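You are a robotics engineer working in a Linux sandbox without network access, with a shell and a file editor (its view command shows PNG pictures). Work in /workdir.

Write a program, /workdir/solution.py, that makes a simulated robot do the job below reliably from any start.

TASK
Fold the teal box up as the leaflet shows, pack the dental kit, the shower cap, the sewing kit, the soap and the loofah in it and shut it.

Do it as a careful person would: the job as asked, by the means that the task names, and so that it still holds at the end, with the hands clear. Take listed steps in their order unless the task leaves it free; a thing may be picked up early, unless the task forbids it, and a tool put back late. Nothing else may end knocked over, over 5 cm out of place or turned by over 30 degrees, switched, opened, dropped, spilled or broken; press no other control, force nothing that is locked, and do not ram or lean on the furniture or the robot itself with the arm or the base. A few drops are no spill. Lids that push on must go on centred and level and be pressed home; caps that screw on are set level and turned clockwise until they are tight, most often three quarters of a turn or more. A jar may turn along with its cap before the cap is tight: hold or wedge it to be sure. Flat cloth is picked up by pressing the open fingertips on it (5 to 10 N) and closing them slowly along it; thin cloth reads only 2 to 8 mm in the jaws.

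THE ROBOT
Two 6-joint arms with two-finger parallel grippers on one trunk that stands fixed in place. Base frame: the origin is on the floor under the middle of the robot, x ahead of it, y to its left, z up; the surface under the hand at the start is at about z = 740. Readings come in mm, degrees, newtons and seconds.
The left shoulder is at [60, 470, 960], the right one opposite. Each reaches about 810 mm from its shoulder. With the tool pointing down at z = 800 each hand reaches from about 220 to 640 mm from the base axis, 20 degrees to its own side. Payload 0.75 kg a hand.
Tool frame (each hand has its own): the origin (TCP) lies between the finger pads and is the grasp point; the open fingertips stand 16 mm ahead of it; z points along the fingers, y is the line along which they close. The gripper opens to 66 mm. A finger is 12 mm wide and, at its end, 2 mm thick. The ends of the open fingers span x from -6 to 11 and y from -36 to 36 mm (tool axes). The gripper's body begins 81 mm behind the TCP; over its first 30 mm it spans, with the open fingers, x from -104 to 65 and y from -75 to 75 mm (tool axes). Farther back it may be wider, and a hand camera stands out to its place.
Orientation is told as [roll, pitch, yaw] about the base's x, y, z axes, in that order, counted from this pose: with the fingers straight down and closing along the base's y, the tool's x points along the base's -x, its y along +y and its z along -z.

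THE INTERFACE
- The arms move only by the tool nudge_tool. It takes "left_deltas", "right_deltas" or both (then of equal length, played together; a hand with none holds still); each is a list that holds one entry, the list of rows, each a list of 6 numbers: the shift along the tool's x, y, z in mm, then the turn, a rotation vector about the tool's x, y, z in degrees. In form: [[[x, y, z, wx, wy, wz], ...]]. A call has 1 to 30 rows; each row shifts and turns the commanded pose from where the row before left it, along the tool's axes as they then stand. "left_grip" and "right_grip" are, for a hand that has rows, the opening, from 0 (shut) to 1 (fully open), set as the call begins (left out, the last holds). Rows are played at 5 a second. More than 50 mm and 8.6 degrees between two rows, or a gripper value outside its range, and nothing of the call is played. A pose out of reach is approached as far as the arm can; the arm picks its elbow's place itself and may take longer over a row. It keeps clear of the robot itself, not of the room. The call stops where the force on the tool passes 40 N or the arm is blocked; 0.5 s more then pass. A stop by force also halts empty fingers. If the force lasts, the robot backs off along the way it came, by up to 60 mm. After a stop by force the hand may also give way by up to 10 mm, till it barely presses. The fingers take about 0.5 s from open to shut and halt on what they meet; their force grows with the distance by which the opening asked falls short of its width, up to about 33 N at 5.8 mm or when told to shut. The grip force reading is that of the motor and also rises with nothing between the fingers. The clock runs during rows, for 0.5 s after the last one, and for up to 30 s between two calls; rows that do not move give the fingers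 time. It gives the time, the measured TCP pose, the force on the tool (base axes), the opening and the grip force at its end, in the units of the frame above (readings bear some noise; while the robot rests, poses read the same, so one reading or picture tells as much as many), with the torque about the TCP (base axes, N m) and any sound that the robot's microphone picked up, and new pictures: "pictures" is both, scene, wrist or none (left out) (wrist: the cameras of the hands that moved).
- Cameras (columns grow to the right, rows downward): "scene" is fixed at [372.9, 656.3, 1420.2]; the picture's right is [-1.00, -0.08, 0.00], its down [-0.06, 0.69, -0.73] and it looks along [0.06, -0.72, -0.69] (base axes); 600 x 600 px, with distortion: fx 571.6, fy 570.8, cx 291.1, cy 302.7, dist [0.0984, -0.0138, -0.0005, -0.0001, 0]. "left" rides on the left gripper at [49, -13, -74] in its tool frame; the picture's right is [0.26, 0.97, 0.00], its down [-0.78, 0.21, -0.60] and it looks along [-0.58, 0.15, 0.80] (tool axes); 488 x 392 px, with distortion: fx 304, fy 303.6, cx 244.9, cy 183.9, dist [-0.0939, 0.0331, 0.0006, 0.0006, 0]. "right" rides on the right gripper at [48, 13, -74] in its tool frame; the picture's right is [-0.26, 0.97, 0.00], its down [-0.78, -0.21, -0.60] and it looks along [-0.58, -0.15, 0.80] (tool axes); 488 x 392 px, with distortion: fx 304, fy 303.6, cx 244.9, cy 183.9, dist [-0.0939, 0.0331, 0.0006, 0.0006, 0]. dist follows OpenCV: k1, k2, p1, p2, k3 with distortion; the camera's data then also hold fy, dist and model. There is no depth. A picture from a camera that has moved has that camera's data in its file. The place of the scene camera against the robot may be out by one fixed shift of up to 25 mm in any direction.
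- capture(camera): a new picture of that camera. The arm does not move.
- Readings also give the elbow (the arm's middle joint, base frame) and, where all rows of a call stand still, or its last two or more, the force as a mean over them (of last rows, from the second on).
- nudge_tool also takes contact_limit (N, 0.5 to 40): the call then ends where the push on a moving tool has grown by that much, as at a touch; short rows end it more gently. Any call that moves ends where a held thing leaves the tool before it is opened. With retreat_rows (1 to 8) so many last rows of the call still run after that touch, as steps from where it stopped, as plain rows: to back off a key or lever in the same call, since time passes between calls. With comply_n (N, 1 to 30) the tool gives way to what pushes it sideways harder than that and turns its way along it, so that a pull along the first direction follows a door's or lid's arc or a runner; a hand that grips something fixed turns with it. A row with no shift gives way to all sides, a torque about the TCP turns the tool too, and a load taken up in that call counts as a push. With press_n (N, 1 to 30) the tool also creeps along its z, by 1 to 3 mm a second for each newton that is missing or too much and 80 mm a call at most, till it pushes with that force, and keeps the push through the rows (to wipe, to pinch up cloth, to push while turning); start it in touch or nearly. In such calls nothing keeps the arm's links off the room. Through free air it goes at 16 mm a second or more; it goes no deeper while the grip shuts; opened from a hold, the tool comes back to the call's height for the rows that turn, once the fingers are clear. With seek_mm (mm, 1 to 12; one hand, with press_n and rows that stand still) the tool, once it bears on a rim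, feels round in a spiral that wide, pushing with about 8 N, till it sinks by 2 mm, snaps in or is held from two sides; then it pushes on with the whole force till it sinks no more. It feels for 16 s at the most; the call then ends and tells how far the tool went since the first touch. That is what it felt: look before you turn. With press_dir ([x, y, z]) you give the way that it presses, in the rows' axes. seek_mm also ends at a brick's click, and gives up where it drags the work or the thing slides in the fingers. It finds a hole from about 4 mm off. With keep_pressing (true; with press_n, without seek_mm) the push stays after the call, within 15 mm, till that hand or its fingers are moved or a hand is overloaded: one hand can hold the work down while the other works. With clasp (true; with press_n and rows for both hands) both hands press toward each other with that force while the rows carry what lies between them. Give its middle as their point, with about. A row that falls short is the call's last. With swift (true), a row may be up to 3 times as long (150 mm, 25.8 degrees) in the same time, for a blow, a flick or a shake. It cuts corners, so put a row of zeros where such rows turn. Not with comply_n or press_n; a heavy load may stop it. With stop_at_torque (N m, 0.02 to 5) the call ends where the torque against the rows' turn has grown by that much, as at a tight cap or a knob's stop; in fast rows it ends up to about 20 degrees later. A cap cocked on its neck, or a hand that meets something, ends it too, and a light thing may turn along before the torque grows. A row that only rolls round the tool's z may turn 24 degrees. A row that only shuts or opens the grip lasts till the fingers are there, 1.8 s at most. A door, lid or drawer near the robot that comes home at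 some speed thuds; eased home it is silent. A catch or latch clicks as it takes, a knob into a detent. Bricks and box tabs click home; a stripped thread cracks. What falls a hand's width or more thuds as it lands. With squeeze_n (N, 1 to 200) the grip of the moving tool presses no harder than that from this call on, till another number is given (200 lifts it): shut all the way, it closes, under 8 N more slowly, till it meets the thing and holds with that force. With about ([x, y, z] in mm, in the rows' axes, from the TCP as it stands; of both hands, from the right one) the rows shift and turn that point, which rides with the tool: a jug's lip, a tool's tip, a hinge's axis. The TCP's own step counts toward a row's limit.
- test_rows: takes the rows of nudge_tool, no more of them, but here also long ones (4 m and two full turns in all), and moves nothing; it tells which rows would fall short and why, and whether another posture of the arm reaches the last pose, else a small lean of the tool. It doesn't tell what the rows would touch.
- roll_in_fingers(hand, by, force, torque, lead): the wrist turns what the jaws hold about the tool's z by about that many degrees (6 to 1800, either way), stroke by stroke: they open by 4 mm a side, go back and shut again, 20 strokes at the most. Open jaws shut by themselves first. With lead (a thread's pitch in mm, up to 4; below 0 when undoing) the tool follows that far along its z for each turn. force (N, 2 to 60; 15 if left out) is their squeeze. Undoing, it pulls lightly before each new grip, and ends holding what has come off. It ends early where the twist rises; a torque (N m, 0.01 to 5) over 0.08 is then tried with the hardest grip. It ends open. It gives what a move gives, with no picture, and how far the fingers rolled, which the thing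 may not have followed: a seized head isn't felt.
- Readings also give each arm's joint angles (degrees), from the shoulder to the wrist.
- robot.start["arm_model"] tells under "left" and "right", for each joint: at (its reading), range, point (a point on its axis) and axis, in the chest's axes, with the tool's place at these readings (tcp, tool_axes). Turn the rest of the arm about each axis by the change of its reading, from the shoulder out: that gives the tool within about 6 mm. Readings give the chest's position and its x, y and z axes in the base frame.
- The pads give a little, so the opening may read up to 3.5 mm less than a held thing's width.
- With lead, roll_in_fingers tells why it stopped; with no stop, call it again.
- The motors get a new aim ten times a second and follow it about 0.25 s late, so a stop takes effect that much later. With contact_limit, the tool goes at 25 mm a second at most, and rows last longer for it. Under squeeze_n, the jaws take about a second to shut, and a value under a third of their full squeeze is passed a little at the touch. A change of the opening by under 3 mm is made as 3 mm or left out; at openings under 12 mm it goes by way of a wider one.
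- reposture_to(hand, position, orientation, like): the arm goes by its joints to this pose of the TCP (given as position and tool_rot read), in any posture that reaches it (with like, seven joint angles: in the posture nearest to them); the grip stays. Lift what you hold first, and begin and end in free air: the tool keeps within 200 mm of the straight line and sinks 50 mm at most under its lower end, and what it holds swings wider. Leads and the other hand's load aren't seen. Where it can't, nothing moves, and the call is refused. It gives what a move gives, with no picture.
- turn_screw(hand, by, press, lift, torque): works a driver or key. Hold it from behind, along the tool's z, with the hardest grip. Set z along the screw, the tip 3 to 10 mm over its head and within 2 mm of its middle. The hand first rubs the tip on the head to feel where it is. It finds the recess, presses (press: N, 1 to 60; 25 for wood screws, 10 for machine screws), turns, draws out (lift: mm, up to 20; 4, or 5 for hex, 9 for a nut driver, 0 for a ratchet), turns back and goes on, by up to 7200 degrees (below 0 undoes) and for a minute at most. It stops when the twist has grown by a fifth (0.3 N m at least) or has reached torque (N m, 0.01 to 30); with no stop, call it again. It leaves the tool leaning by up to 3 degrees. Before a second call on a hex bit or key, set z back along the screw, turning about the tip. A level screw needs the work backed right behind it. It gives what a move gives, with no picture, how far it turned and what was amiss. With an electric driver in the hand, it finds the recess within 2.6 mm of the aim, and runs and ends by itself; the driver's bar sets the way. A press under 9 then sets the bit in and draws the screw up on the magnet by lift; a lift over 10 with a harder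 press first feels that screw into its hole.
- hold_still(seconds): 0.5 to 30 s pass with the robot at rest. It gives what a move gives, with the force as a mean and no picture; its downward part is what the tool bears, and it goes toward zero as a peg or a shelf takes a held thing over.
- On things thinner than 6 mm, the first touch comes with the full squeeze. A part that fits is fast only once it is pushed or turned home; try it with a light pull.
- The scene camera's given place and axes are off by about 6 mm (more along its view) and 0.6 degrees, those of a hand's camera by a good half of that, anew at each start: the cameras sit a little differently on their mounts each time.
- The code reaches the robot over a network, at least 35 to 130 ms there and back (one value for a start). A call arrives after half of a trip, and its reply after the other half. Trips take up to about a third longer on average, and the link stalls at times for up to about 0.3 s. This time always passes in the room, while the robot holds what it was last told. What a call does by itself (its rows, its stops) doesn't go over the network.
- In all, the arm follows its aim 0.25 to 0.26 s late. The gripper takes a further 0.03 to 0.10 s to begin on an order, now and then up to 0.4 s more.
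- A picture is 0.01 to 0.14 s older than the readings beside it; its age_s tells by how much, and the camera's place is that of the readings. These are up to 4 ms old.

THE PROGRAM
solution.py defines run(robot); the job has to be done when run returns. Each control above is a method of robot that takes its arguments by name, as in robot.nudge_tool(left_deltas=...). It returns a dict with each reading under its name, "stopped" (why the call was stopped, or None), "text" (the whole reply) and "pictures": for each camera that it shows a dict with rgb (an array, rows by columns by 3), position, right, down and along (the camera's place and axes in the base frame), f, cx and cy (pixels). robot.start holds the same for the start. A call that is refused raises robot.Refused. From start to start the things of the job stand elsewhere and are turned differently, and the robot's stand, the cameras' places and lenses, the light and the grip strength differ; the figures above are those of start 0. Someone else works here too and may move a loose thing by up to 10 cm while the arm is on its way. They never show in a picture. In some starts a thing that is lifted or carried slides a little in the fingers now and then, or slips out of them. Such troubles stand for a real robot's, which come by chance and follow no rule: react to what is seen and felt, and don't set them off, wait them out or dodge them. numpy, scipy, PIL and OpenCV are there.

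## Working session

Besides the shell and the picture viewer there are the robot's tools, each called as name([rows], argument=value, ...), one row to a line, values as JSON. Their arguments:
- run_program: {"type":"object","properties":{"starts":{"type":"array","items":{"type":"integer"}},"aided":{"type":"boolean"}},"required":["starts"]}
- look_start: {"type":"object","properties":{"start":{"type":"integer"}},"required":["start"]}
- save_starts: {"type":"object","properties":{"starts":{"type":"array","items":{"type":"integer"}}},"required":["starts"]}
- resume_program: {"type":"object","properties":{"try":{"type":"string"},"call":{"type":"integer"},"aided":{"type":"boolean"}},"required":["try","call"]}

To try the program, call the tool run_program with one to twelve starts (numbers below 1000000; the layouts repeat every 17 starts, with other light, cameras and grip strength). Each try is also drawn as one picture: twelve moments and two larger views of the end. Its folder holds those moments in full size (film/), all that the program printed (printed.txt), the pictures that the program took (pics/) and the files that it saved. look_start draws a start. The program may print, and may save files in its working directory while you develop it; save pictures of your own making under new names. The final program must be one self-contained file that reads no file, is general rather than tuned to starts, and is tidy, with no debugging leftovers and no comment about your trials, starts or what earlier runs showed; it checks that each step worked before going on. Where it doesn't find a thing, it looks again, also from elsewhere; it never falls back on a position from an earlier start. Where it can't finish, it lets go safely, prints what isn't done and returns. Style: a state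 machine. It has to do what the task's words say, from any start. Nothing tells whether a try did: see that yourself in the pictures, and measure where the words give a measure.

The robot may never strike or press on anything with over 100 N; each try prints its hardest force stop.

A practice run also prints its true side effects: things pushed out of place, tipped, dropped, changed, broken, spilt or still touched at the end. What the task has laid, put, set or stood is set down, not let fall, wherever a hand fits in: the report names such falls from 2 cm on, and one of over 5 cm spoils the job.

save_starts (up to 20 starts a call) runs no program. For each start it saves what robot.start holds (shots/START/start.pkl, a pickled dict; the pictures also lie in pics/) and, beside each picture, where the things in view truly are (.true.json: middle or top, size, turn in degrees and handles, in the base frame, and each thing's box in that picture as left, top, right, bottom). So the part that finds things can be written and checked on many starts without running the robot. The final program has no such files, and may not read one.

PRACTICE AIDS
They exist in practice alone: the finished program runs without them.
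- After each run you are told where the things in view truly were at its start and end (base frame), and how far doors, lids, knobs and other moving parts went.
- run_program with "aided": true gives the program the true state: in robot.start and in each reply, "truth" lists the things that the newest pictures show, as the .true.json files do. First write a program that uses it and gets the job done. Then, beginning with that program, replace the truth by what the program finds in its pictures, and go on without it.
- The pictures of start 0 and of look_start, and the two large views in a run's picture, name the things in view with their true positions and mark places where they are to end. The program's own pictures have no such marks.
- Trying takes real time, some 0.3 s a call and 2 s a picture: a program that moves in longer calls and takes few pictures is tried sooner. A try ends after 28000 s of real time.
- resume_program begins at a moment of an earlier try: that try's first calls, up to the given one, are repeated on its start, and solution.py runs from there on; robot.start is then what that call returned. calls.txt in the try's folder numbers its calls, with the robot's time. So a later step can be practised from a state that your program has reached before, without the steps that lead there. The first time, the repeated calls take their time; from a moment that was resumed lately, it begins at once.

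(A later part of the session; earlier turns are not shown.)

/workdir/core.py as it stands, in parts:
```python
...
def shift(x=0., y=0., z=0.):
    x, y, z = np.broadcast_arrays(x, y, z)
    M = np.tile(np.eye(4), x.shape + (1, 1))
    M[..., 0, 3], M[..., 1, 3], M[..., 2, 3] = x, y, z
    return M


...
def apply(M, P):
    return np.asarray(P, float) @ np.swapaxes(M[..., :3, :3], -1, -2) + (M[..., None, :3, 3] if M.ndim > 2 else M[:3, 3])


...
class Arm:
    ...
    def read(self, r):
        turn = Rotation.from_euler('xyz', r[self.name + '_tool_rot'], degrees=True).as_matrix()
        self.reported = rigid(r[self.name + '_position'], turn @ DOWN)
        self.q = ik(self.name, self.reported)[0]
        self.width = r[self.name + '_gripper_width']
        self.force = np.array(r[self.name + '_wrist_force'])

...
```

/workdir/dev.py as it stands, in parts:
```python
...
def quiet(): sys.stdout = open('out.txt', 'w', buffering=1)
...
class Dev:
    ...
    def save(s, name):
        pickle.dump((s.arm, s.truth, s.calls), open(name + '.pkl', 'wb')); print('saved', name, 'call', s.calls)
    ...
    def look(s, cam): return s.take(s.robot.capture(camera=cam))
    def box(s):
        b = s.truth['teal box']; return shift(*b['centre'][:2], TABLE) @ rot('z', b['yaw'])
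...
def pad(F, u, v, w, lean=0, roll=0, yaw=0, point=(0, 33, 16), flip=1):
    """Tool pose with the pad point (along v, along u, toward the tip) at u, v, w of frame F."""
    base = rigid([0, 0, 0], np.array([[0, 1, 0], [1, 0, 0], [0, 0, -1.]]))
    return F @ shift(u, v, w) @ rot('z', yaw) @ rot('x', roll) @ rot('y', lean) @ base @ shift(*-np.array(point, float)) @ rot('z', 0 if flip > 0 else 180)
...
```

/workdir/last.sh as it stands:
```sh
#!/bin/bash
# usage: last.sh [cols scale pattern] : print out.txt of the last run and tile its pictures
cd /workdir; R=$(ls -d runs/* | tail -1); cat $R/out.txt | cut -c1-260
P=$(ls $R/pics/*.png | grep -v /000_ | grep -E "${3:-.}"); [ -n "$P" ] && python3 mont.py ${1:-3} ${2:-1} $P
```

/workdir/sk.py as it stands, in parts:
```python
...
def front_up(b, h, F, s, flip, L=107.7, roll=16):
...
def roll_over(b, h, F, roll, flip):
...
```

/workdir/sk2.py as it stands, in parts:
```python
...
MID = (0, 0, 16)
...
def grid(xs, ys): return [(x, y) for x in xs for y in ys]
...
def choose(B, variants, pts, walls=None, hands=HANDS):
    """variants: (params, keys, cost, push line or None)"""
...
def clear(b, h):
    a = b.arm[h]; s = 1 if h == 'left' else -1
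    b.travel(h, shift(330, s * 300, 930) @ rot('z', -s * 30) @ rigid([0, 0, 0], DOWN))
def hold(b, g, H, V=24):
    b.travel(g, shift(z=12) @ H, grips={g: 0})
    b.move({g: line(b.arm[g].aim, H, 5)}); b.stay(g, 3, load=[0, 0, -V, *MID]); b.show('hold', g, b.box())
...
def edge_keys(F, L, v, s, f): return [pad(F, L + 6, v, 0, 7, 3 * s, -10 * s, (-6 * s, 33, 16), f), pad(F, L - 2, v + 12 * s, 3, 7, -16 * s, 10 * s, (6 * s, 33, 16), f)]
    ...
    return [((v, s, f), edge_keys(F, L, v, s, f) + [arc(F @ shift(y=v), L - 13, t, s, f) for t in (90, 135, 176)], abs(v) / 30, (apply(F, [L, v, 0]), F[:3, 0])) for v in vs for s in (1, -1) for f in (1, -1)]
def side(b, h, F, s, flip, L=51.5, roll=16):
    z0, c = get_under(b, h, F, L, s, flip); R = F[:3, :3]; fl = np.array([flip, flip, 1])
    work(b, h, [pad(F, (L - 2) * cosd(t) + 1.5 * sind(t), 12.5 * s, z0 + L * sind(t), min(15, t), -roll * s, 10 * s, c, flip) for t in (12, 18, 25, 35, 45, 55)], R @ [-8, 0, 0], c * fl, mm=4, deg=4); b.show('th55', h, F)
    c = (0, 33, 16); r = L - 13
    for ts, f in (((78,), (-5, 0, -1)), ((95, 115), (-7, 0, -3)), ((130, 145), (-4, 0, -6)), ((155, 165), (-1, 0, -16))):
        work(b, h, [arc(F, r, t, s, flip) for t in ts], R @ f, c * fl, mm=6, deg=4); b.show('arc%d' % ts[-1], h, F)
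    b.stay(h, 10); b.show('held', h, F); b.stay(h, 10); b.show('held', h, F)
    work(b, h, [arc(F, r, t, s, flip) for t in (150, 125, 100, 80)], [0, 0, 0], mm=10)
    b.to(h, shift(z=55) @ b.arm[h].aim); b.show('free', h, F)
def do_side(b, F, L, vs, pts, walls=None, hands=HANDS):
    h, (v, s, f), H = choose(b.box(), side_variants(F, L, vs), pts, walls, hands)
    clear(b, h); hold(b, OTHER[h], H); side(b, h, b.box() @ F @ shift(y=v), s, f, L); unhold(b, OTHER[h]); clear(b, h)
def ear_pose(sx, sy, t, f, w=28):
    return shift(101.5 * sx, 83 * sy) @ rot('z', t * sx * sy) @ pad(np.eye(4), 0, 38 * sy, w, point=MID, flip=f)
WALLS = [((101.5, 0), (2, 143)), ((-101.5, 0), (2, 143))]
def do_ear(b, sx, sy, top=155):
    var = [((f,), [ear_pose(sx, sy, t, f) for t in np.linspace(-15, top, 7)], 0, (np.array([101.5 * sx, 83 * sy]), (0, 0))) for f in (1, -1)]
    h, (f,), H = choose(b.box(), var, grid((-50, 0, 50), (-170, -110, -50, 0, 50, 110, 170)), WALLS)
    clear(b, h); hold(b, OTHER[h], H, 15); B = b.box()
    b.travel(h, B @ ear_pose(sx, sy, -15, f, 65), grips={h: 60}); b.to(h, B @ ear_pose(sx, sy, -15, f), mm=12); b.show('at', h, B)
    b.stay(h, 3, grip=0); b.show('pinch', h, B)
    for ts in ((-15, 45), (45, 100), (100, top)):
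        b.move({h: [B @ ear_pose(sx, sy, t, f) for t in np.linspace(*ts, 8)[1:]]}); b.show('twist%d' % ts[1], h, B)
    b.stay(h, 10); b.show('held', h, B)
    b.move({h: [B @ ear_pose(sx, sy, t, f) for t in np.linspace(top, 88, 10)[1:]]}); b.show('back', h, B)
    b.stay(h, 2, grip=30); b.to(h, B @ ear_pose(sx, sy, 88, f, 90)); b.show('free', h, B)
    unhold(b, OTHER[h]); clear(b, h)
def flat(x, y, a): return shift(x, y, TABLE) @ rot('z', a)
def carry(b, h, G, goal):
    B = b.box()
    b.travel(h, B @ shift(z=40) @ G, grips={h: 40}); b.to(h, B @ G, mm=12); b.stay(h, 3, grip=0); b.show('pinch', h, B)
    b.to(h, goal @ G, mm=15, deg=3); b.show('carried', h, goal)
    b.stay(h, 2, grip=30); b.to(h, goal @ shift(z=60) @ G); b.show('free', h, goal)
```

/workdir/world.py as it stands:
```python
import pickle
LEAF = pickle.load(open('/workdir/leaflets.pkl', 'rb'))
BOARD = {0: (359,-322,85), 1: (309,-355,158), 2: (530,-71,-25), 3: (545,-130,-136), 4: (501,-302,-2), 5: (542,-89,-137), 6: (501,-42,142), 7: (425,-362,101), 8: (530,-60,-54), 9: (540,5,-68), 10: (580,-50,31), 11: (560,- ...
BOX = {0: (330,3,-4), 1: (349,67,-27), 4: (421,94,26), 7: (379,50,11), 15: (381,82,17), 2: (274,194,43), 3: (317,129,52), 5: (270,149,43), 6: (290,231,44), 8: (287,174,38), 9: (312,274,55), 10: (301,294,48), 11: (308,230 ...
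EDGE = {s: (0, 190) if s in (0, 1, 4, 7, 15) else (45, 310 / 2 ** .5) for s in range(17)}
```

```bash
cd /workdir && cat an2.py an3.py an9.py dv.py mont.py; ls runs | tail -5; cat runs/037*/out.txt | grep -v arrive | cut -c1-220
```

```text
from lib import *
from dv import proj
import pickle
from scipy.optimize import least_squares
from scipy.ndimage import map_coordinates
np.set_printoptions(precision=2)
# right half of outline, counter-clockwise (inside on left)
half=[(0,-194.5),(40,-194.5),(41,-197.5),(72,-197.5),(73,-194.5),(96.5,-194.5),(98.5,-144.4),(98.5,-137.6),(101.5,-137.6),(101.5,-86.5),(104.5,-83),(104.5,-143),(141,-143),(151,-122),(151,-83),(153,-83),(153,83),(151,83),(151,122),(141,143),(104.5,143),(104.5,83),(101.5,86.5),(101.5,137.6),(98,137.6),(98,143),(105,144),(118,156),(131,172),(141,190),(141,275),(98,292),(98,301),(92,301),(80,344),(0,344)]
slot=[(38,-82.5),(38,-77.5),(74,-77.5),(74,-82.5),(38,-82.5)]
def samples(step=3):
    P=[];N=[];I=[]
    k=0
    for poly in (half,slot):
        for a,b in zip(poly[:-1],poly[1:]):
            a=np.array(a,float);b=np.array(b,float);L=np.linalg.norm(b-a);t=(b-a)/L
            if L>6:
              for s in np.arange(2.5,L-2.4,step):
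                for m in (1,-1):
                    P.append([m*(a+t*s)[0],(a+t*s)[1],3]);N.append([m*t[1],-t[0],0]);I.append((k,s/L))
            k+=1
    return np.array(P),np.array(N),np.array(I)
P,N,I=samples()
def camT(c): return T(c['position'],Rot.from_matrix(np.column_stack([c['right'],c['down'],c['along']])).as_matrix())
def setT(c,M): return dict(c,position=M[:3,3],right=M[:3,0],down=M[:3,1],along=M[:3,2])
def X(x): return T(x[:3],Rot.from_rotvec(np.radians(x[3:6])).as_matrix())
def search(c,W,Nw,rng):
    im=c['rgb'].astype(float); f=cv2.GaussianBlur(im[...,1]-im[...,0],(0,0),.6); br=im.mean(2)
    u=proj(c,W); tg=np.cross([0,0,1.],Nw); t=proj(c,W+tg*.5)-u; t/=np.linalg.norm(t,axis=1)[:,None]; n=np.c_[t[:,1],-t[:,0]]
    n*=np.sign(((proj(c,W+Nw*.5)-u)*n).sum(1))[:,None]
    s=np.arange(-rng-4,rng+4.1,.5); U=u[:,None]+s[None,:,None]*n[:,None]
    ok=(U[...,0].min(1)>1)&(U[...,0].max(1)<im.shape[1]-2)&(U[...,1].min(1)>1)&(U[...,1].max(1)<im.shape[0]-2)&((W-c['position'])@c['along']>30)
    v=map_coordinates(f,[U[...,1],U[...,0]],order=1); b=map_coordinates(br,[U[...,1],U[...,0]],order=1)
    g=v[:,:-4]-v[:,4:]; g=g[:,6:-6]; k=np.clip(g.argmax(1),1,g.shape[1]-2); r=np.arange(len(k))
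    a0,a1,a2=g[r,k-1],g[r,k],g[r,k+1]; off=s[k+8]+.5*np.clip((a0-a2)/(2*(a0-2*a1+a2)-1e-9),-1,1)
    ok&=(a1>15)&(b[r,k+16]>60)&(v[r,k+2]>25)
    return ok,u+off[:,None]*n,n
def fit(c,B,pose):
    C=camT(c); x=np.zeros(6); W=ap(B,P); Nw=N@B[:3,:3].T
    cam=lambda x:setT(c,pose@X(x)@inv(pose)@C)
    for rng in (30,20,12,8,5,3,3):
        ok,u,n=search(cam(x),W,Nw,rng)
        if ok.sum()<30: return None
        res=lambda x:np.r_[((proj(cam(x),W[ok])-u[ok])*n[ok]).sum(1),x[:3]/10,x[3:]/5]
        r=least_squares(res,x,loss='soft_l1' if rng>6 else 'cauchy',f_scale=.7); x=r.x
    cov=np.linalg.inv(r.jac.T@r.jac)
    return x,ok,u,n,cam(x),np.median(abs(r.fun)),np.sqrt(np.diag(cov))
if __name__=='__main__':
  out=[]
  for s in (0,7):
    log=pickle.load(open(f'runs/005_start{s}/log.pkl','rb'))
    for l in log:
        if l['pic'] is None: continue
        o=fit(l['pic'],l['box'],l['pose'])
        if o is None: continue
        out.append((s,l,o))
        if len(out)%3==0: print(s,l['h'][0],o[0],o[1].sum(),'%.2f'%o[5],o[6][[0,2,3]],ik(l['h'],l['pose'])[0].round())
  pickle.dump(out,open('fit2.pkl','wb'))
from an2 import *
out=pickle.load(open('fit2.pkl','rb'))
logs={s:pickle.load(open(f'runs/005_start{s}/log.pkl','rb')) for s in (0,7)}
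def play(s,h):
    L=[l for l in logs[s] if l['h']==h]; q=np.array([ik(h,l['pose'])[0] for l in L]); b=np.zeros(6); o={}
    for k in range(len(L)):
        d=q[k]-q[k-1] if k else 0*q[0]
        b=np.clip(b+d/.3,-1,1); o[tuple(L[k]['pose'][:3,3])]=b.copy()
    return o
segres={}
for s in (0,7):
  for h in SH:
    pl=play(s,h)
    D=[(l,o,ik(h,l['pose'])[0]) for s_,l,o in out if s_==s and l['h']==h]
    G=[grav(h,q) for _,_,q in D]; Bk=[pl[tuple(l['pose'][:3,3])] for l,_,_ in D]
    def model(x,k):
        l,o,q=D[k]; dq=x[:6]+x[6:12]*G[k]+x[12:18]*Bk[k]
        true=fk(h,q+dq)@inv(fk(h,q))@l['pose']
        return true,setT(l['pic'],true@X(x[18:24])@inv(l['pose'])@camT(l['pic'])), l['box']@X([x[24],x[25],0,0,0,x[26]])
    for name,sg in (('off',[2]*6+[1e-3]*12),('off+flex',[2]*6+[0,.1,.3,2,2,2]+[1e-3]*6),('all',[2]*6+[0,.1,.3,2,2,2]+[.5]*6)):
        sig=np.maximum(1e-3,np.r_[sg,2,2,2,.3,.3,.3,.3,.3,.3]); x=np.zeros(27)
        obs=[o[1:4] for _,o,_ in D]
        for it in range(2):
            def res(x):
                r=[]
                for k in range(len(D)):
                    _,c,B=model(x,k); ok,u,n=obs[k]; r.append(((proj(c,ap(B,P[ok]))-u[ok])*n[ok]).sum(1)*.2)
                return np.r_[np.concatenate(r),x/sig]
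            r=least_squares(res,x,loss='soft_l1',f_scale=.15,x_scale=sig,max_nfev=12); x=r.x
            obs=[search(model(x,k)[1],ap(model(x,k)[2],P),N@model(x,k)[2][:3,:3].T,6) for k in range(len(D))]
        print(s,h,name,'med %.2f 90%% %.2f'%tuple(np.percentile(abs(r.fun[:-27])*5,[50,90])),x[:6],x[6:12] if name!='off' else '',x[12:18] if name=='all' else '',x[18:24],x[24:])
    for k in range(len(D)):
        _,c,B=model(x,k); ok,u,n=obs[k]; W=ap(B,P[ok]); Nw=N[ok]@B[:3,:3].T
        e=((u[ok]-proj(c,W))*n[ok]).sum(1)/((proj(c,W+Nw)-proj(c,W))*n[ok]).sum(1)
        for i,v in zip(I[ok],e): segres.setdefault(int(i[0]),[]).append((i[1],v))
segs=[(a,b) for poly in (half,slot) for a,b in zip(poly[:-1],poly[1:])]
for k,v in sorted(segres.items()):
    v=np.array(v); print(segs[k],len(v),'%.1f %.1f'%(np.median(v[v[:,0]<=np.median(v[:,0]),1]),np.median(v[v[:,0]>=np.median(v[:,0]),1])))
from dv import *
from core import *
from an2 import half
L=pickle.load(open('layouts.pkl','rb'))
def sample(c,img,P):
    uv=proj(c,P); d=P-c['position']; z=d@c['along']; ok=(z>.5*norm(d))&(uv>=0).all(-1)&(uv[...,0]<img.shape[1]-1)&(uv[...,1]<img.shape[0]-1)
    uv=np.where(ok[...,None],uv,0).astype(int); return img[uv[...,1],uv[...,0]]*ok
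T=np.array([(-101,50),(-125,50),(-80,50),(101,30),(101,65),(-152,140),(-52,130),(52,125),(152,150),(-152,222),(-52,228),(52,226),(152,228)])
W=np.array([(-185,30),(-185,70),(0,30),(0,70),(40,45),(180,30),(180,70),(-100,112),(0,140),(100,150),(-100,192),(0,195),(100,192),(100,280),(170,280)])
face=shift(y=-96.5)@rot('x',60)
T,W=[apply(face,np.c_[p,0*p[:,0]]) for p in (T,W)]
out={}; ims=[]
for s in range(17):
    c=loadpic(f'shots/{s}/pics/000_scene.png'); c['position']=L[s][0]; al=L[s][1]
    cams=[c]+[loadpic(f'shots/{s}/pics/000_{h}.png') for h in HANDS]
    def score(G,blur,cams):
        M=shift(G[:,0],G[:,1],740)@rot('z',G[:,2]); sc=0
        for c in cams:
            R,Gc,B=np.moveaxis(c['rgb'].astype(np.float32),-1,0); teal=((np.minimum(Gc,B+10)-R)/(Gc+20)>.1).astype(np.float32); white=((np.minimum(R,B)>90)*(1-teal)).astype(np.float32)
            teal,white=[cv2.GaussianBlur(i,(0,0),blur) for i in (teal,white)]
            sc=sc+sample(c,teal-.3*white,apply(M,T)).mean(1)*2+sample(c,.2*white-2*teal,apply(M,W)).mean(1)
        return sc
    G=np.array(list(itertools.product(range(400,900,15),range(-200,700,15),range(-120,0,5))),float)
    g=G[score(G,3,cams[:1]).argmax()]; G=g+np.array(list(itertools.product(range(-15,16,3),range(-15,16,3),range(-5,6))))
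    sc=score(G,2,cams[:1]); g=G[sc.argmax()]; out[s]=g; print(s,g,round(sc.max(),2),al.get('sundries board',{}).get('centre'),al.get('sundries board',{}).get('yaw'),al.get('soap',{}).get('yaw'))
    xr=(0,900); yr=(-300,700); k=.33
    if s in (0,1,4,7,15): yr=(-500,500)
    im=rect(c,0,0,0,xr,yr,k,741).copy()
    P=lambda x,y:(int((x-xr[0])*k),int((yr[1]-y)*k))
    for x in range(0,900,100):
        for y in range(-500,701,100): cv2.drawMarker(im,P(x,y),(255,0,0) if y else (255,255,0),0,3)
    cv2.polylines(im,[np.array([P(*p[:2]) for p in apply(shift(*g[:2])@rot('z',g[2]),[(-210,-96,0),(210,-96,0),(210,96,0),(-210,96,0)])])],True,(255,0,255),1)
    cv2.putText(im,str(s),(5,15),0,.6,(255,255,255),2); ims.append(im)
pickle.dump(out,open('leaflets.pkl','wb'))
ims.append(0*ims[0])
Image.fromarray(np.vstack([np.hstack(ims[i:i+6]) for i in (0,6,12)])).save('v/a.png')
import json, pickle, numpy as np, cv2
from PIL import Image
def loadpic(path):
    c=json.load(open(path.replace('.png','.json'))); c={k:(np.array(v) if isinstance(v,list) else v) for k,v in c.items()}
    c['rgb']=np.array(Image.open(path).convert('RGB')); return c
def proj(c,P):
    d=np.asarray(P,float)-c['position']; z=d@c['along']; x=d@c['right']/z; y=d@c['down']/z
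    k1,k2,p1,p2,k3=c.get('dist',[0]*5); r=x*x+y*y; g=1+r*(k1+r*(k2+r*k3))
    return np.stack([c['cx']+c['f']*(x*g+2*p1*x*y+p2*(r+2*x*x)), c['cy']+c.get('fy',c['f'])*(y*g+p1*(r+2*y*y)+2*p2*x*y)],-1)
def rect(c,cx,cy,yaw,xr,yr,s=3,z=743):
    a=np.radians(yaw); X,Y=np.meshgrid(np.arange(xr[0],xr[1],1/s),np.arange(yr[1],yr[0],-1/s))
    P=np.stack([cx+X*np.cos(a)-Y*np.sin(a),cy+X*np.sin(a)+Y*np.cos(a),0*X+z],-1)
    uv=proj(c,P).astype(np.float32)
    im=cv2.remap(c['rgb'],uv[...,0],uv[...,1],cv2.INTER_CUBIC)
    return im
def grid(im,xr,yr,s,step=20):
    im=im.copy()
    for x in range(int(np.ceil(xr[0]/step))*step,xr[1],step):
        for y in range(int(np.ceil(yr[0]/step))*step,yr[1],step):
            cv2.circle(im,(int((x-xr[0])*s),int((yr[1]-y)*s)),1,(255,0,0),-1)
        cv2.putText(im,str(x),(int((x-xr[0])*s)-10,10),0,0.35,(255,0,0))
    for y in range(int(np.ceil(yr[0]/step))*step,yr[1],step):
        cv2.putText(im,str(y),(0,int((yr[1]-y)*s)+3),0,0.35,(255,0,0))
    return im
import sys
from PIL import Image, ImageDraw
def mont(files, out, cols=3, scale=1.0):
    ims=[Image.open(f).convert('RGB') for f in files]
    w=int(max(i.width for i in ims)*scale); h=int(max(i.height for i in ims)*scale)
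    rows=(len(ims)+cols-1)//cols
    W=Image.new('RGB',(w*cols,h*rows))
    for k,(f,i) in enumerate(zip(files,ims)):
        i=i.resize((int(i.width*scale),int(i.height*scale)),Image.LANCZOS)
        ImageDraw.Draw(i).text((4,4),f.split('/')[-1],fill=(255,255,0))
        W.paste(i,((k%cols)*w,(k//cols)*h))
    W.save(out)
if __name__=='__main__':
    mont(sys.argv[3:], 'v/a.png', int(sys.argv[1]), float(sys.argv[2]))
033_start7
034_start7
035_start7
036_start7
037_start7
pinch l [100.6  41.2  24.1] [102.6  41.2  24.1] e [ 0.1  1.3 -0.9] F [ 1 -3  3] g 2.0 21.0 379,52,741/12/0 rs=89 rbe=-34 rfe=-34
carried l [101.2  41.9  24.7] [103.2  41.9  24.7] e [ 0.7  1.9 -0.3] F [-10   9   2] g 2.0 21.2 401,62,742/7/0 rs=89 rbe=-34 rfe=-34
free l [87.  42.7 80.8] [117.   42.6  80.8] e [ 0.5  2.7 -4.2] F [ 1 -2 -4] g 30.0 0.1 401,62,742/7/0 rs=88 rbe=-34 rfe=-34
choose left (0, -1, -1) ((30, -30), 270, 35, 180) margin 14
hold r [ 31.5 -26.3   8.8] [ 31.5 -26.3   8.8] e [1.4 3.6 3. ] F [-1  1 26] g 0.0 16.1 401,62,741/7/0 rs=88 rfe=-34 rbe=-34
table l [56.3 -4.5  0.9] [ -8.4 -14.9   8.9] e [-1.3  1.6  0.6] F [ 2 -7 13] g 66.0 0.1 401,62,741/7/0 rs=88 rfe=-34
edge l [52.3 -4.8  0.9] [-12.6 -13.3   9.4] e [2.2 2.3 0.2] F [ 12 -11  14] g 66.0 0.4 400,61,741/7/0 rs=88 rfe=-34
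roll l [52.4 -4.8  2.1] [-12.3 -14.6  10.6] e [2.2 2.4 0.9] F [7 4 4] g 66.0 0.1 400,61,741/7/0 ls=2 rs=88 rfe=-34
roll l [52.  -4.6  3.4] [-12.5 -16.3  11.5] e [1.8 2.  1.3] F [7 2 5] g 66.0 0.2 400,61,741/7/0 ls=4 rs=88 rfe=-34
walk l [53.7 -3.2  3.4] [-11.    7.2  11.4] e [4.  3.1 0. ] F [ 14 -12   7] g 66.0 0.0 399,61,741/7/0 ls=3 rs=88 rfe=-34
th55 l [28.6 -2.2 42. ] [-35.    4.2  58.4] e [-1.3  3.3  0.5] F [ 6  0 -3] g 66.0 0.1 399,61,741/7/0 ls=60 rs=88 rfe=-34
arc78 l [ 9.2 -2.9 39.3] [-56.2  -4.6  48.2] e [-0.3  3.4  0.5] F [ 7 -5  3] g 66.0 0.2 399,61,741/7/0 ls=81 rs=88 rfe=-34
arc115 l [-15.4  -4.5  35.3] [-80.2  -7.7  47.3] e [-0.5  1.5 -1.7] F [ 8 -4  3] g 66.0 0.1 399,61,741/7/0 ls=122 rs=88 rfe=-34
arc145 l [-26.6  -4.9  26.4] [-88.9  -8.   47.8] e [4.  1.8 1.6] F [ 11 -14  20] g 66.0 0.1 399,61,741/7/0 ls=143 rs=88 rfe=-34 lbe=-16 lfe=-16
   >> stopped in row 2 (left hand): the force on the tool passed its limit at 44 N (the readings are from after the stop); the commanded pose is now the measured one
```

View /workdir/start0/pics/000_scene.png

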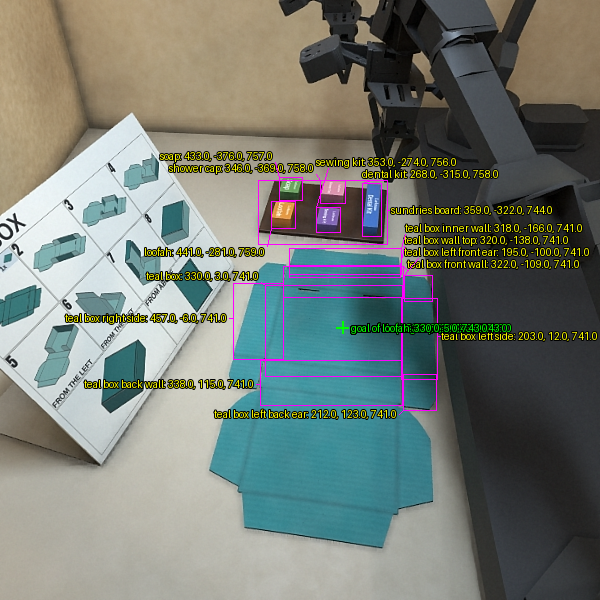

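```bash
cd /workdir && python3 - <<'E'
s=open('sk2.py').read()
s=s.replace("def side(b, h, F, s, flip, L=51.5, roll=16):","def side(b, h, F, s, flip, L=51.5, roll=16, top=135):")
s=s.replace("""((130, 145), (-4, 0, -6)), ((155, 165), (-1, 0, -16))):""","""((125, 135), (-4, 0, -5)), ((150, 162, 170), (-1, 0, -7)))[:3 if top < 140 else 4]:""")
s=s.replace("for t in (150, 125, 100, 80)], [0, 0, 0], mm=10)","for t in (150, 125, 100, 80) if t < top], [0, 0, 0], mm=10)")
s=s.replace("def do_side(b, F, L, vs, pts, walls=None, hands=HANDS):","def do_side(b, F, L, vs, pts, walls=None, hands=HANDS, top=135):").replace("s, f, L); unhold","s, f, L, top=top); unhold")
s=s.replace("def do_ear(b, sx, sy, top=155):","def do_ear(b, sx, sy, top=135):")
s=s.replace("""def ear_pose(sx, sy, t, f, w=28):
    return shift(101.5 * sx, 83 * sy) @ rot('z', t * sx * sy) @ pad(np.eye(4), 0, 38 * sy, w, point=MID, flip=f)""","""def ear_pose(sx, sy, t, f, w=28, d=0):
    return shift(101.5 * sx, 83 * sy) @ rot('y', d * sx) @ rot('z', t * sx * sy) @ pad(np.eye(4), 0, 38 * sy, w, point=MID, flip=f)""")
s=s.replace("""    var = [((f,), [ear_pose(sx, sy, t, f) for""","""    d = 90 - b.truth['right side' if sx > 0 else 'left side']['now']; d = max(d - 4, 0)
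    def ear_pose(sx, sy, t, f, w=28): return globals()['ear_pose'](sx, sy, t, f, w, d)
    var = [((f,), [ear_pose(sx, sy, t, f) for""")
s=s.replace("np.linspace(top, 88, 10)","np.linspace(top, 76, 8)").replace("ear_pose(sx, sy, 88, f, 90)","ear_pose(sx, sy, 76, f, 90)")
open('sk2.py','w').write(s)
E
cat solution.py
```

```text
import sys; sys.path.insert(0, '/workdir')
from sk2 import *
def run(robot):
    quiet()
    b = Dev(robot, state=pickle.load(open('/workdir/runs/036_start7/side1.pkl', 'rb')))
    G = pad(np.eye(4), 101.5, 40, 25, point=MID)
    carry(b, 'left', G, flat(400, 60, 8))
    sx = -1
    do_side(b, rot('z', 90 - 90 * sx) @ shift(101.5), 51.5, (-45, 0, 45), [p for p in BASE if p[0] * sx >= -30], WALLS[:1]); b.save('side%d' % sx)
    carry(b, 'left', G, flat(350, 40, 0)); b.save('carried')
    for sx, sy in ((1, -1), (-1, -1), (1, 1), (-1, 1)):
        do_ear(b, sx, sy); b.save('ear%d%d' % (sx, sy))
    b.look('scene')
```

resume_program(try="runs/036_start7", call=25, aided=true)

```text
start 7: the program crashed; ended at 130 s after 34 calls; force stops 0; side effects: none; picture: runs/038_start7/film.png
truly, at the start (base frame, mm): teal box middle [379.0, 50.0, 741.0], turned 11.0 degrees; dental kit middle [334.0, -379.0, 758.0], turned 101.0 degrees; teal box inside top [379.0, 52.0, 743.0], turned 11.0 degrees; shower cap middle [424.0, -411.0, 758.0], turned 101.0 degrees; sewing kit middle [406.0, -317.0, 756.0], turned 101.0 degrees; soap middle [510.0, -395.0, 757.0], turned 101.0 degrees; loofah middle [492.0, -300.0, 759.0], turned 101.0 degrees; teal box left front ear middle [277.0, -85.0, 741.0], turned to -0.0 degrees (shut 90.0, open 0.0); teal box left side middle [255.0, 25.0, 741.0], turned to 0.0 degrees (shut 90.0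, open 0.0); teal box front wall middle [402.0, -60.0, 741.0], turned to -0.0 degrees (shut 90.0, open 0.0); teal box wall top middle [407.0, -88.0, 741.0], turned to -0.0 degrees (shut 90.0, open 0.0); teal box inner wall middle [413.0, -116.0, 741.0], turned to -0.0 degrees (shut 90.0, open 0.0); teal box left back ear middle [233.0, 135.0, 741.0], turned to 0.0 degrees (shut 90.0, open 0.0); teal box back wall middle [357.0, 160.0, 741.0], turned to -0.0 degrees (shut 90.0, open 0.0); teal box right front ear middle [526.0, -35.0, 741.0], turned to -0.0 degrees (shut 90.0, open 0.0); teal box right side middle [504.0, 75.0, 741.0], turned to 0.0 degrees (shut 90.0, open 0.0)
truly, at the end (base frame, mm): teal box middle [401.0, 61.0, 742.0], turned 7.0 degrees; dental kit middle [334.0, -379.0, 758.0], turned 101.0 degrees; teal box inside top [401.0, 63.0, 743.0], turned 7.0 degrees; shower cap middle [424.0, -411.0, 758.0], turned 101.0 degrees; sewing kit middle [406.0, -317.0, 756.0], turned 101.0 degrees; soap middle [510.0, -395.0, 757.0], turned 101.0 degrees; loofah middle [492.0, -300.0, 759.0], turned 101.0 degrees; teal box right side middle [502.0, 75.0, 767.0], turned to 87.9 degrees (shut 90.0, open 0.0); teal box right back ear middle [504.0, 183.0, 766.0], turned to -33.8 degrees (shut 90.0, open 0.0); teal box front wall middle [415.0, -50.0, 742.0], turned to 0.0 degrees (shut 90.0, open 0.0); teal box wall top middle [419.0, -79.0, 742.0], turned to 0.0 degrees (shut 90.0, open 0.0); teal box left side middle [296.0, 48.0, 767.0], turned to 79.6 degrees (shut 90.0, open 0.0); teal box back wall middle [386.0, 173.0, 741.0], turned to -0.0 degrees (shut 90.0, open 0.0); teal box left front ear middle [310.0, -64.0, 767.0], turned to -0.9 degrees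 (shut 90.0, open 0.0); teal box inner wall middle [423.0, -107.0, 742.0], turned to -0.0 degrees (shut 90.0, open 0.0); teal box left back ear middle [281.0, 158.0, 766.0], turned to -1.0 degrees (shut 90.0, open 0.0)
truly, parts that move: teal box left front ear turns from 90 (shut) to 0 (open) degrees: -0 at the start, -6.6 to -0 on the way, -0.9 at the end; teal box left side turns from 90 (shut) to 0 (open) degrees: 0 at the start, 0 to 137.8 on the way, 79.6 at the end; teal box front wall turns from 90 (shut) to 0 (open) degrees: -0 at the start, -0 to -0 on the way, 0 at the end; teal box wall top turns from 90 (shut) to 0 (open) degrees: -0 at the start, -0 to -0 on the way, 0 at the end; teal box inner wall turns from 90 (shut) to 0 (open) degrees: -0 at the start, -0 to -0 on the way, -0 at the end; teal box left back ear turns from 90 (shut) to 0 (open) degrees: 0 at the start, -6.6 to 0 on the way, -1 at the end; teal box back wall turns from 90 (shut) to 0 (open) degrees: -0 at the start, -0.1 to -0 on the way, -0 at the end; teal box right front ear turns from 90 (shut) to 0 (open) degrees: -0 at the start, -0 to -0 on the way, -0 at the end
Traceback (most recent call last):
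  File "solution.py", line 10, in run
    carry(b, 'left', G, flat(350, 40, 0)); b.save('carried')
    ~~~~~^^^^^^^^^^^^^^^^^^^^^^^^^^^^^^^^
  File "/workdir/sk2.py", line 84, in carry
    b.stay(h, 2, grip=30); b.to(h, goal @ shift(z=60) @ G); b.show('free', h, goal)
                           ~~~~^^^^^^^^^^^^^^^^^^^^^^^^^^^
  File "/workdir/dev.py", line 60, in to
    return s.move({h: path[1:]}, {h: load}, {} if grip is None else {h: grip}, **kw)
           ~~~~~~^^^^^^^^^^^^^^^^^^^^^^^^^^^^^^^^^^^^^^^^^^^^^^^^^^^^^^^^^^^^^^^^^^^
  File "/workdir/dev.py", line 55, in move
    raise Blocked(r['stopped'])
core.Blocked: None
```

```bash
cd /workdir && ./last.sh 1 1 | grep -v arrive | tail -n +12
```

```text
arc78 l [ 9.7 -4.1 37.8] [-55.6  -5.7  47. ] e [ 0.3  2.3 -0.9] F [ 8 -7  3] g 66.0 0.1 401,61,741/8/0 ls=78 rs=88 rbe=-34
arc115 l [-15.4  -4.3  35. ] [-80.3  -7.6  46.8] e [-0.5  1.5 -2.1] F [ 8 -4  4] g 66.0 0.1 401,61,741/8/0 ls=118 rs=88 rbe=-34
arc135 l [-25.1  -5.5  29.1] [-88.5  -9.5  46.9] e [ 0.9  0.6 -0.9] F [ 7 -7  9] g 66.0 0.1 401,61,741/7/0 ls=137 rs=88 lbe=-3 lfe=-3 rbe=-34
held l [-25.5  -5.5  28.7] [-88.8  -9.3  46.8] e [ 0.6  0.7 -1.2] F [ 6 -7  8] g 66.0 0.1 401,61,741/7/0 ls=138 rs=88 lbe=-6 lfe=-6 rbe=-34
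held l [-25.5  -5.5  28.7] [-88.8  -9.3  46.8] e [ 0.6  0.7 -1.2] F [ 6 -7  8] g 66.0 0.0 401,61,741/7/0 ls=138 rs=88 lbe=-7 lfe=-7 rbe=-34
free l [ 8.5 -4.9 92. ] [-56.9  -7.  100.6] e [ 0.3  1.3 -2.3] F [ 0  0 -5] g 66.0 0.1 401,61,741/7/0 rs=88 ls=80 lbe=-1 lfe=-1 rbe=-34
saved side-1 call 53
   margins left [  7 131 175 -17]
   margins left [ 30 126 135 -26]
   margins left [ 31 126 135 -11]
pinch l [108.5  18.2  60.5] [108.5  18.2  60.5] e [  6.1 -20.   35.4] F [ 0 -2 32] g 0.0 16.5 401,61,742/7/0 rs=88 rbe=-34 ls=80 lfe=-1
   margins left [ 34 128 135 -21]
carried l [144.4  58.3  57. ] [144.4  58.3  57. ] e [41.8 19.8 31.9] F [14 -2 25] g 0.0 16.1 401,61,742/7/0 rs=88 rbe=-34 ls=80 lfe=-1 lbe=-1
   margins left [ 40 131 135 -15]
   margins left [ 38 134 155 -22]
   >> left hand out of reach, approached as far as the arm can: row 1 (row 1: the arm would meet the other arm; short by 22.0 mm and 0.0 degrees)
ls: cannot access 'runs/038_start7/pics/*.png': No such file or directory
```

```bash
cd /workdir && cat > solution.py <<'E'
import sys; sys.path.insert(0, '/workdir')
from sk2 import *
def run(robot):
    quiet()
    b = Dev(robot, state=pickle.load(open('/workdir/runs/038_start7/side-1.pkl', 'rb')))
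    G = pad(np.eye(4), 101.5, 40, 25, point=MID)
    clear(b, 'right')
    carry(b, 'left', G, flat(350, 40, 0)); b.save('carried')
    for sx, sy in ((1, -1), (-1, -1), (1, 1), (-1, 1)):
        do_ear(b, sx, sy); b.save('ear%d%d' % (sx, sy))
    b.look('scene')
E
```

```text
(no output)
```

resume_program(try="runs/038_start7", call=53, aided=true)

```text
start 7: the program crashed; ended at 189 s after 30 calls; force stops 0; side effects: welcome inner is still touched; picture: runs/039_start7/film.png
truly, at the start (base frame, mm): teal box middle [379.0, 50.0, 741.0], turned 11.0 degrees; dental kit middle [334.0, -379.0, 758.0], turned 101.0 degrees; teal box inside top [379.0, 52.0, 743.0], turned 11.0 degrees; shower cap middle [424.0, -411.0, 758.0], turned 101.0 degrees; sewing kit middle [406.0, -317.0, 756.0], turned 101.0 degrees; soap middle [510.0, -395.0, 757.0], turned 101.0 degrees; loofah middle [492.0, -300.0, 759.0], turned 101.0 degrees; teal box left front ear middle [277.0, -85.0, 741.0], turned to -0.0 degrees (shut 90.0, open 0.0); teal box left side middle [255.0, 25.0, 741.0], turned to 0.0 degrees (shut 90.0, open 0.0); teal box front wall middle [402.0, -60.0, 741.0], turned to -0.0 degrees (shut 90.0, open 0.0); teal box wall top middle [407.0, -88.0, 741.0], turned to -0.0 degrees (shut 90.0, open 0.0); teal box inner wall middle [413.0, -116.0, 741.0], turned to -0.0 degrees (shut 90.0, open 0.0); teal box left back ear middle [233.0, 135.0, 741.0], turned to 0.0 degrees (shut 90.0, open 0.0); teal box back wall middle [357.0, 160.0, 741.0], turned to -0.0 degrees (shut 90.0, open 0.0); teal box right front ear middle [526.0, -35.0, 741.0], turned to -0.0 degrees (shut 90.0, open 0.0); teal box right side middle [504.0, 75.0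, 741.0], turned to 0.0 degrees (shut 90.0, open 0.0)
truly, at the end (base frame, mm): teal box middle [354.0, 46.0, 742.0], turned -1.0 degrees; dental kit middle [334.0, -379.0, 758.0], turned 101.0 degrees; teal box inside top [354.0, 48.0, 743.0], turned -1.0 degrees; shower cap middle [424.0, -411.0, 758.0], turned 101.0 degrees; sewing kit middle [406.0, -317.0, 756.0], turned 101.0 degrees; soap middle [510.0, -395.0, 757.0], turned 101.0 degrees; loofah middle [492.0, -300.0, 759.0], turned 101.0 degrees; teal box left front ear middle [246.0, -65.0, 767.0], turned to -0.9 degrees (shut 90.0, open 0.0); teal box inner wall middle [352.0, -124.0, 741.0], turned to 0.0 degrees (shut 90.0, open 0.0); teal box wall top middle [352.0, -95.0, 741.0], turned to -0.0 degrees (shut 90.0, open 0.0); teal box front wall middle [352.0, -66.0, 741.0], turned to -0.0 degrees (shut 90.0, open 0.0); teal box right front ear middle [427.0, -46.0, 768.0], turned to 75.1 degrees (shut 90.0, open 0.0); teal box left side middle [248.0, 48.0, 767.0], turned to 79.4 degrees (shut 90.0, open 0.0); teal box right side middle [456.0, 44.0, 767.0], turned to 88.3 degrees (shut 90.0, open 0.0); teal box left back ear middle [249.0, 159.0, 766.0], turned to -0.9 degrees (shut 90.0, open 0.0); sundries board middle [425.0, -362.0, 744.0], turned 101.0 degrees
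truly, parts that move: teal box left front ear turns from 90 (shut) to 0 (open) degrees: -0 at the start, -6.6 to -0 on the way, -0.9 at the end; teal box left side turns from 90 (shut) to 0 (open) degrees: 0 at the start, 0 to 137.8 on the way, 79.4 at the end; teal box front wall turns from 90 (shut) to 0 (open) degrees: -0 at the start, -0 to 0.1 on the way, -0 at the end; teal box wall top turns from 90 (shut) to 0 (open) degrees: -0 at the start, -0 to -0 on the way, -0 at the end; teal box inner wall turns from 90 (shut) to 0 (open) degrees: -0 at the start, -0 to -0 on the way, 0 at the end; teal box left back ear turns from 90 (shut) to 0 (open) degrees: 0 at the start, -6.6 to 0 on the way, -0.9 at the end; teal box back wall turns from 90 (shut) to 0 (open) degrees: -0 at the start, -0.3 to 0.2 on the way, -0 at the end; teal box right front ear turns from 90 (shut) to 0 (open) degrees: -0 at the start, -0 to 75.1 on the way, 75.1 at the end
Traceback (most recent call last):
  File "solution.py", line 10, in run
    do_ear(b, sx, sy); b.save('ear%d%d' % (sx, sy))
    ~~~~~~^^^^^^^^^^^
  File "/workdir/sk2.py", line 71, in do_ear
    b.travel(h, B @ ear_pose(sx, sy, -15, f, 65), grips={h: 60}); b.to(h, B @ ear_pose(sx, sy, -15, f), mm=12); b.show('at', h, B)
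                                                                  ~~~~^^^^^^^^^^^^^^^^^^^^^^^^^^^^^^^^^^^^^^^^
  File "/workdir/dev.py", line 60, in to
    return s.move({h: path[1:]}, {h: load}, {} if grip is None else {h: grip}, **kw)
           ~~~~~~^^^^^^^^^^^^^^^^^^^^^^^^^^^^^^^^^^^^^^^^^^^^^^^^^^^^^^^^^^^^^^^^^^^
  File "/workdir/dev.py", line 55, in move
    raise Blocked(r['stopped'])
core.Blocked: None
```

```bash
cd /workdir && ./last.sh 1 1 | grep -v arrive
```

```text
pinch l [100.8  41.7  23.3] [102.8  41.7  23.3] e [ 0.4  1.8 -1.7] F [-1  0  3] g 2.0 20.7 402,62,741/7/0 rs=89 rbe=-34 ls=80
carried l [103.1  43.6  23.5] [105.1  43.6  23.5] e [ 2.7  3.7 -1.5] F [10 -9 -2] g 2.0 20.8 353,46,742/-1/0 rs=90 rbe=-34 ls=79
free l [86.7 41.7 81.1] [116.7  41.6  80.9] e [ 0.3  1.7 -4. ] F [ 0 -1 -5] g 30.0 0.1 353,46,742/-1/0 rs=88 rbe=-34 ls=79 lbe=-1
saved carried call 60
choose right (-1,) ((50, 170), 0, 0, 180) margin 18
hold l [ 52.3 166.8   2.9] [ 52.3 166.8   2.9] e [ 2.3 -3.  -0.1] F [-3  2 18] g 0.0 16.0 353,46,742/-1/0 rbe=-34 rs=88 lbe=-1
at r [ 141.6 -113.2   28.5] [  84.2 -128.9   28.3] e [ 1.5 -1.4  0.4] F [2 2 2] g 59.5 0.0 353,46,742/-1/0 rbe=-34 rs=88 lbe=-1
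pinch r [ 112.5 -122.7   25. ] [ 110.5 -123.3   25.1] e [ 0.2 -3.2 -2.9] F [-9 -8  2] g 2.0 21.3 353,46,742/-1/0 rbe=-34 rs=88 lbe=-1
twist45 r [  75.1 -113.4   25.4] [  73.7 -112.    25.4] e [-0.2 -2.7 -2.6] F [ 0  1 -2] g 2.0 20.9 354,46,742/-1/0 rbe=-34 rs=90 lbe=-1
twist100 r [ 62.4 -79.   26.5] [ 62.7 -77.   26.5] e [-1.5 -1.5 -1.5] F [ -9 -12   2] g 2.0 21.4 354,46,742/-1/0 rbe=-34 rs=90 lbe=-1
twist135 r [ 72.8 -57.3  27.2] [ 74.2 -55.9  27.2] e [-1.1 -0.4 -0.8] F [-1 -3  2] g 2.0 21.0 354,46,743/-1/1 rs=90 rbe=-34 lbe=-1
held r [ 73.  -57.1  27.2] [ 74.4 -55.7  27.2] e [-0.9 -0.2 -0.8] F [1 1 0] g 2.0 21.1 354,46,743/-1/1 rs=90 rbe=-34 lbe=-1
back r [ 63.6 -95.1  25.2] [ 63.2 -93.1  25.2] e [-1.2 -1.8 -2.8] F [ 5  9 -2] g 2.0 21.4 354,46,742/-1/0 rbe=-34 rs=90 lbe=-1
free r [  68.4 -109.3   85.1] [ 61.1 -80.2  85. ] e [ 0.1 -2.4 -4.9] F [ 0  0 -4] g 30.0 0.0 354,46,742/-1/0 rbe=-34 rs=88 lbe=-1
saved ear1-1 call 77
choose left (1,) ((50, -170), 0, 0, 90) margin -5
hold r [  52.2 -172.2    3.4] [  52.2 -172.2    3.4] e [ 2.1 -2.2  0.4] F [-2 -1 21] g 0.0 16.2 354,46,742/-1/0 lfe=-1 rs=88 lbe=-1
   margins left [ 32  -5 133  21]
   >> left hand out of reach, approached as far as the arm can: row 2 (row 2: the arm would meet the robot's body; short by 9.0 mm and 0.0 degrees)
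ls: cannot access 'runs/039_start7/pics/*.png': No such file or directory
```

```bash
cd /workdir && python3 -c "
from world import *; print(LEAF)" && cat >> sk2.py <<'E'
FRONT = rot('z', -90) @ shift(86.5)
def do_front(b):
    var = [((v, s, f), edge_keys(FRONT, 107.7, v, s, f) + [pad(FRONT, 0, v + 6 * s, 42, 15, -16 * s, 0, (0, 33, 16), f)], abs(v) / 30, (apply(FRONT, [107.7, v, 0]), FRONT[:3, 0])) for v in (-10, 10) for s in (1, -1) for f in (1, -1)]
    h, (v, s, f), H = choose(b.box(), var, grid((-30, 0, 30), (30, 60, 120, 170)), WALLS)
    clear(b, h); hold(b, OTHER[h], H); front_up(b, h, b.box() @ FRONT @ shift(y=v), s, f); b.save('front')
    return h, s, f
E
cat > solution.py <<'E'
import sys; sys.path.insert(0, '/workdir')
from sk2 import *
def run(robot):
    quiet()
    b = Dev(robot, state=pickle.load(open('/workdir/runs/039_start7/ear1-1.pkl', 'rb')))
    G = pad(np.eye(4), 101.5, 40, 25, point=MID)
    clear(b, 'left'); do_ear(b, 1, 1); clear(b, 'right')
    carry(b, 'left', G, flat(390, 45, 5)); b.save('carried')
    for sx, sy in ((-1, -1), (-1, 1)):
        do_ear(b, sx, sy); b.save('ear%d%d' % (sx, sy))
    b.look('scene')
    h, s, f = do_front(b); b.look('scene')
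    roll_over(b, h, b.box() @ FRONT, 0, f); b.look('scene'); b.save('rolled')
E
```

```text
{0: array([ 667.,   43., -105.]), 1: array([ 670.,   70., -100.]), 2: array([556., 445., -55.]), 3: array([604., 361., -38.]), 4: array([769.,  22., -97.]), 5: array([550., 460., -40.]), 6: array([571., 514., -48.]), 7: array([721.,  97., -88.]), 8: array([595., 427., -46.]), 9: array([613., 415., -36.]), 10: array([703., 484., -26.]), 11: array([667., 391., -52.]), 12: array([631., 448., -46.]), 13: array([538., 457., -46.]), 14: array([610., 439., -32.]), 15: array([817., -11., -89.]), 16: array([460., 535., -42.])}
```

resume_program(try="runs/039_start7", call=77, aided=true)

```text
start 7: the program crashed; ended at 375 s after 89 calls; force stops 0; side effects: welcome front is still touched; welcome inner is still touched; welcome lid is still touched; picture: runs/040_start7/film.png
truly, at the start (base frame, mm): teal box middle [379.0, 50.0, 741.0], turned 11.0 degrees; dental kit middle [334.0, -379.0, 758.0], turned 101.0 degrees; teal box inside top [379.0, 52.0, 743.0], turned 11.0 degrees; shower cap middle [424.0, -411.0, 758.0], turned 101.0 degrees; sewing kit middle [406.0, -317.0, 756.0], turned 101.0 degrees; soap middle [510.0, -395.0, 757.0], turned 101.0 degrees; loofah middle [492.0, -300.0, 759.0], turned 101.0 degrees; teal box left front ear middle [277.0, -85.0, 741.0], turned to -0.0 degrees (shut 90.0, open 0.0); teal box left side middle [255.0, 25.0, 741.0], turned to 0.0 degrees (shut 90.0, open 0.0); teal box front wall middle [402.0, -60.0, 741.0], turned to -0.0 degrees (shut 90.0, open 0.0); teal box wall top middle [407.0, -88.0, 741.0], turned to -0.0 degrees (shut 90.0, open 0.0); teal box inner wall middle [413.0, -116.0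, 741.0], turned to -0.0 degrees (shut 90.0, open 0.0); teal box left back ear middle [233.0, 135.0, 741.0], turned to 0.0 degrees (shut 90.0, open 0.0); teal box back wall middle [357.0, 160.0, 741.0], turned to -0.0 degrees (shut 90.0, open 0.0); teal box right front ear middle [526.0, -35.0, 741.0], turned to -0.0 degrees (shut 90.0, open 0.0); teal box right side middle [504.0, 75.0, 741.0], turned to 0.0 degrees (shut 90.0, open 0.0)
truly, at the end (base frame, mm): teal box middle [395.0, 48.0, 742.0], turned 6.0 degrees; dental kit middle [334.0, -379.0, 758.0], turned 101.0 degrees; teal box inside top [395.0, 50.0, 743.0], turned 6.0 degrees; sewing kit middle [406.0, -317.0, 756.0], turned 101.0 degrees; soap middle [510.0, -395.0, 757.0], turned 101.0 degrees; teal box inner wall middle [403.0, -25.0, 769.0], turned to 7.2 degrees (shut 90.0, open 0.0); teal box front wall middle [405.0, -43.0, 767.0], turned to 79.4 degrees (shut 90.0, open 0.0); teal box wall top middle [405.0, -45.0, 789.0], turned to 139.8 degrees (shut 90.0, open 0.0); teal box back wall middle [383.0, 160.0, 742.0], turned to -0.0 degrees (shut 90.0, open 0.0); teal box lid middle [372.0, 266.0, 741.0], turned to 0.0 degrees (shut 90.0, open 0.0); teal box left front ear middle [297.0, -18.0, 768.0], turned to 163.0 degrees (shut 90.0, open 0.0); teal box right front ear middle [503.0, 4.0, 768.0], turned to 164.0 degrees (shut 90.0, open 0.0); teal box right back ear middle [470.0, 147.0, 775.0], turned to 75.8 degrees (shut 90.0, open 0.0); teal box left back ear middle [298.0, 128.0, 776.0], turned to 75.9 degrees (shut 90.0, open 0.0); teal box right lid wing middle [487.0, 282.0, 742.0], turned to 0.2 degrees (shut 90.0, open 0.0); teal box left lid wing middle [255.0, 257.0, 742.0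], turned to 0.1 degrees (shut 90.0, open 0.0)
truly, parts that move: teal box left front ear turns from 90 (shut) to 0 (open) degrees: -0 at the start, -13 to 166.2 on the way, 163 at the end; teal box left side turns from 90 (shut) to 0 (open) degrees: 0 at the start, 0 to 86.5 on the way, 80 at the end; teal box front wall turns from 90 (shut) to 0 (open) degrees: -0 at the start, -1.1 to 107.7 on the way, 79.4 at the end; teal box wall top turns from 90 (shut) to 0 (open) degrees: -0 at the start, -1.5 to 139.8 on the way, 139.8 at the end; teal box inner wall turns from 90 (shut) to 0 (open) degrees: -0 at the start, -1.1 to 11.7 on the way, 7.2 at the end; teal box left back ear turns from 90 (shut) to 0 (open) degrees: 0 at the start, -12.8 to 136.8 on the way, 75.9 at the end; teal box back wall turns from 90 (shut) to 0 (open) degrees: -0 at the start, -1.9 to 7.1 on the way, -0 at the end; teal box right front ear turns from 90 (shut) to 0 (open) degrees: -0 at the start, -33.8 to 166.7 on the way, 164 at the end
Traceback (most recent call last):
  File "solution.py", line 13, in run
    roll_over(b, h, b.box() @ FRONT, 0, f); b.look('scene'); b.save('rolled')
    ~~~~~~~~~^^^^^^^^^^^^^^^^^^^^^^^^^^^^^
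  File "/workdir/sk.py", line 87, in roll_over
    work(b, h, [pad(F, -3.4, 0, w, 0, roll, 0, MID, flip)], [0, 0, 0], least=4, grips={h: g}); b.show('pinch', h, F)
    ~~~~^^^^^^^^^^^^^^^^^^^^^^^^^^^^^^^^^^^^^^^^^^^^^^^^^^^^^^^^^^^^^^^^^^^^^^^^^^^^^^^^^^^^^
  File "/workdir/sk.py", line 17, in work
    return b.move(paths, loads, **kw)
           ~~~~~~^^^^^^^^^^^^^^^^^^^^
  File "/workdir/dev.py", line 55, in move
    raise Blocked(r['stopped'])
core.Blocked: stopped in row 4 (right hand): the held thing left the tool; the commanded pose is now the measured one
```

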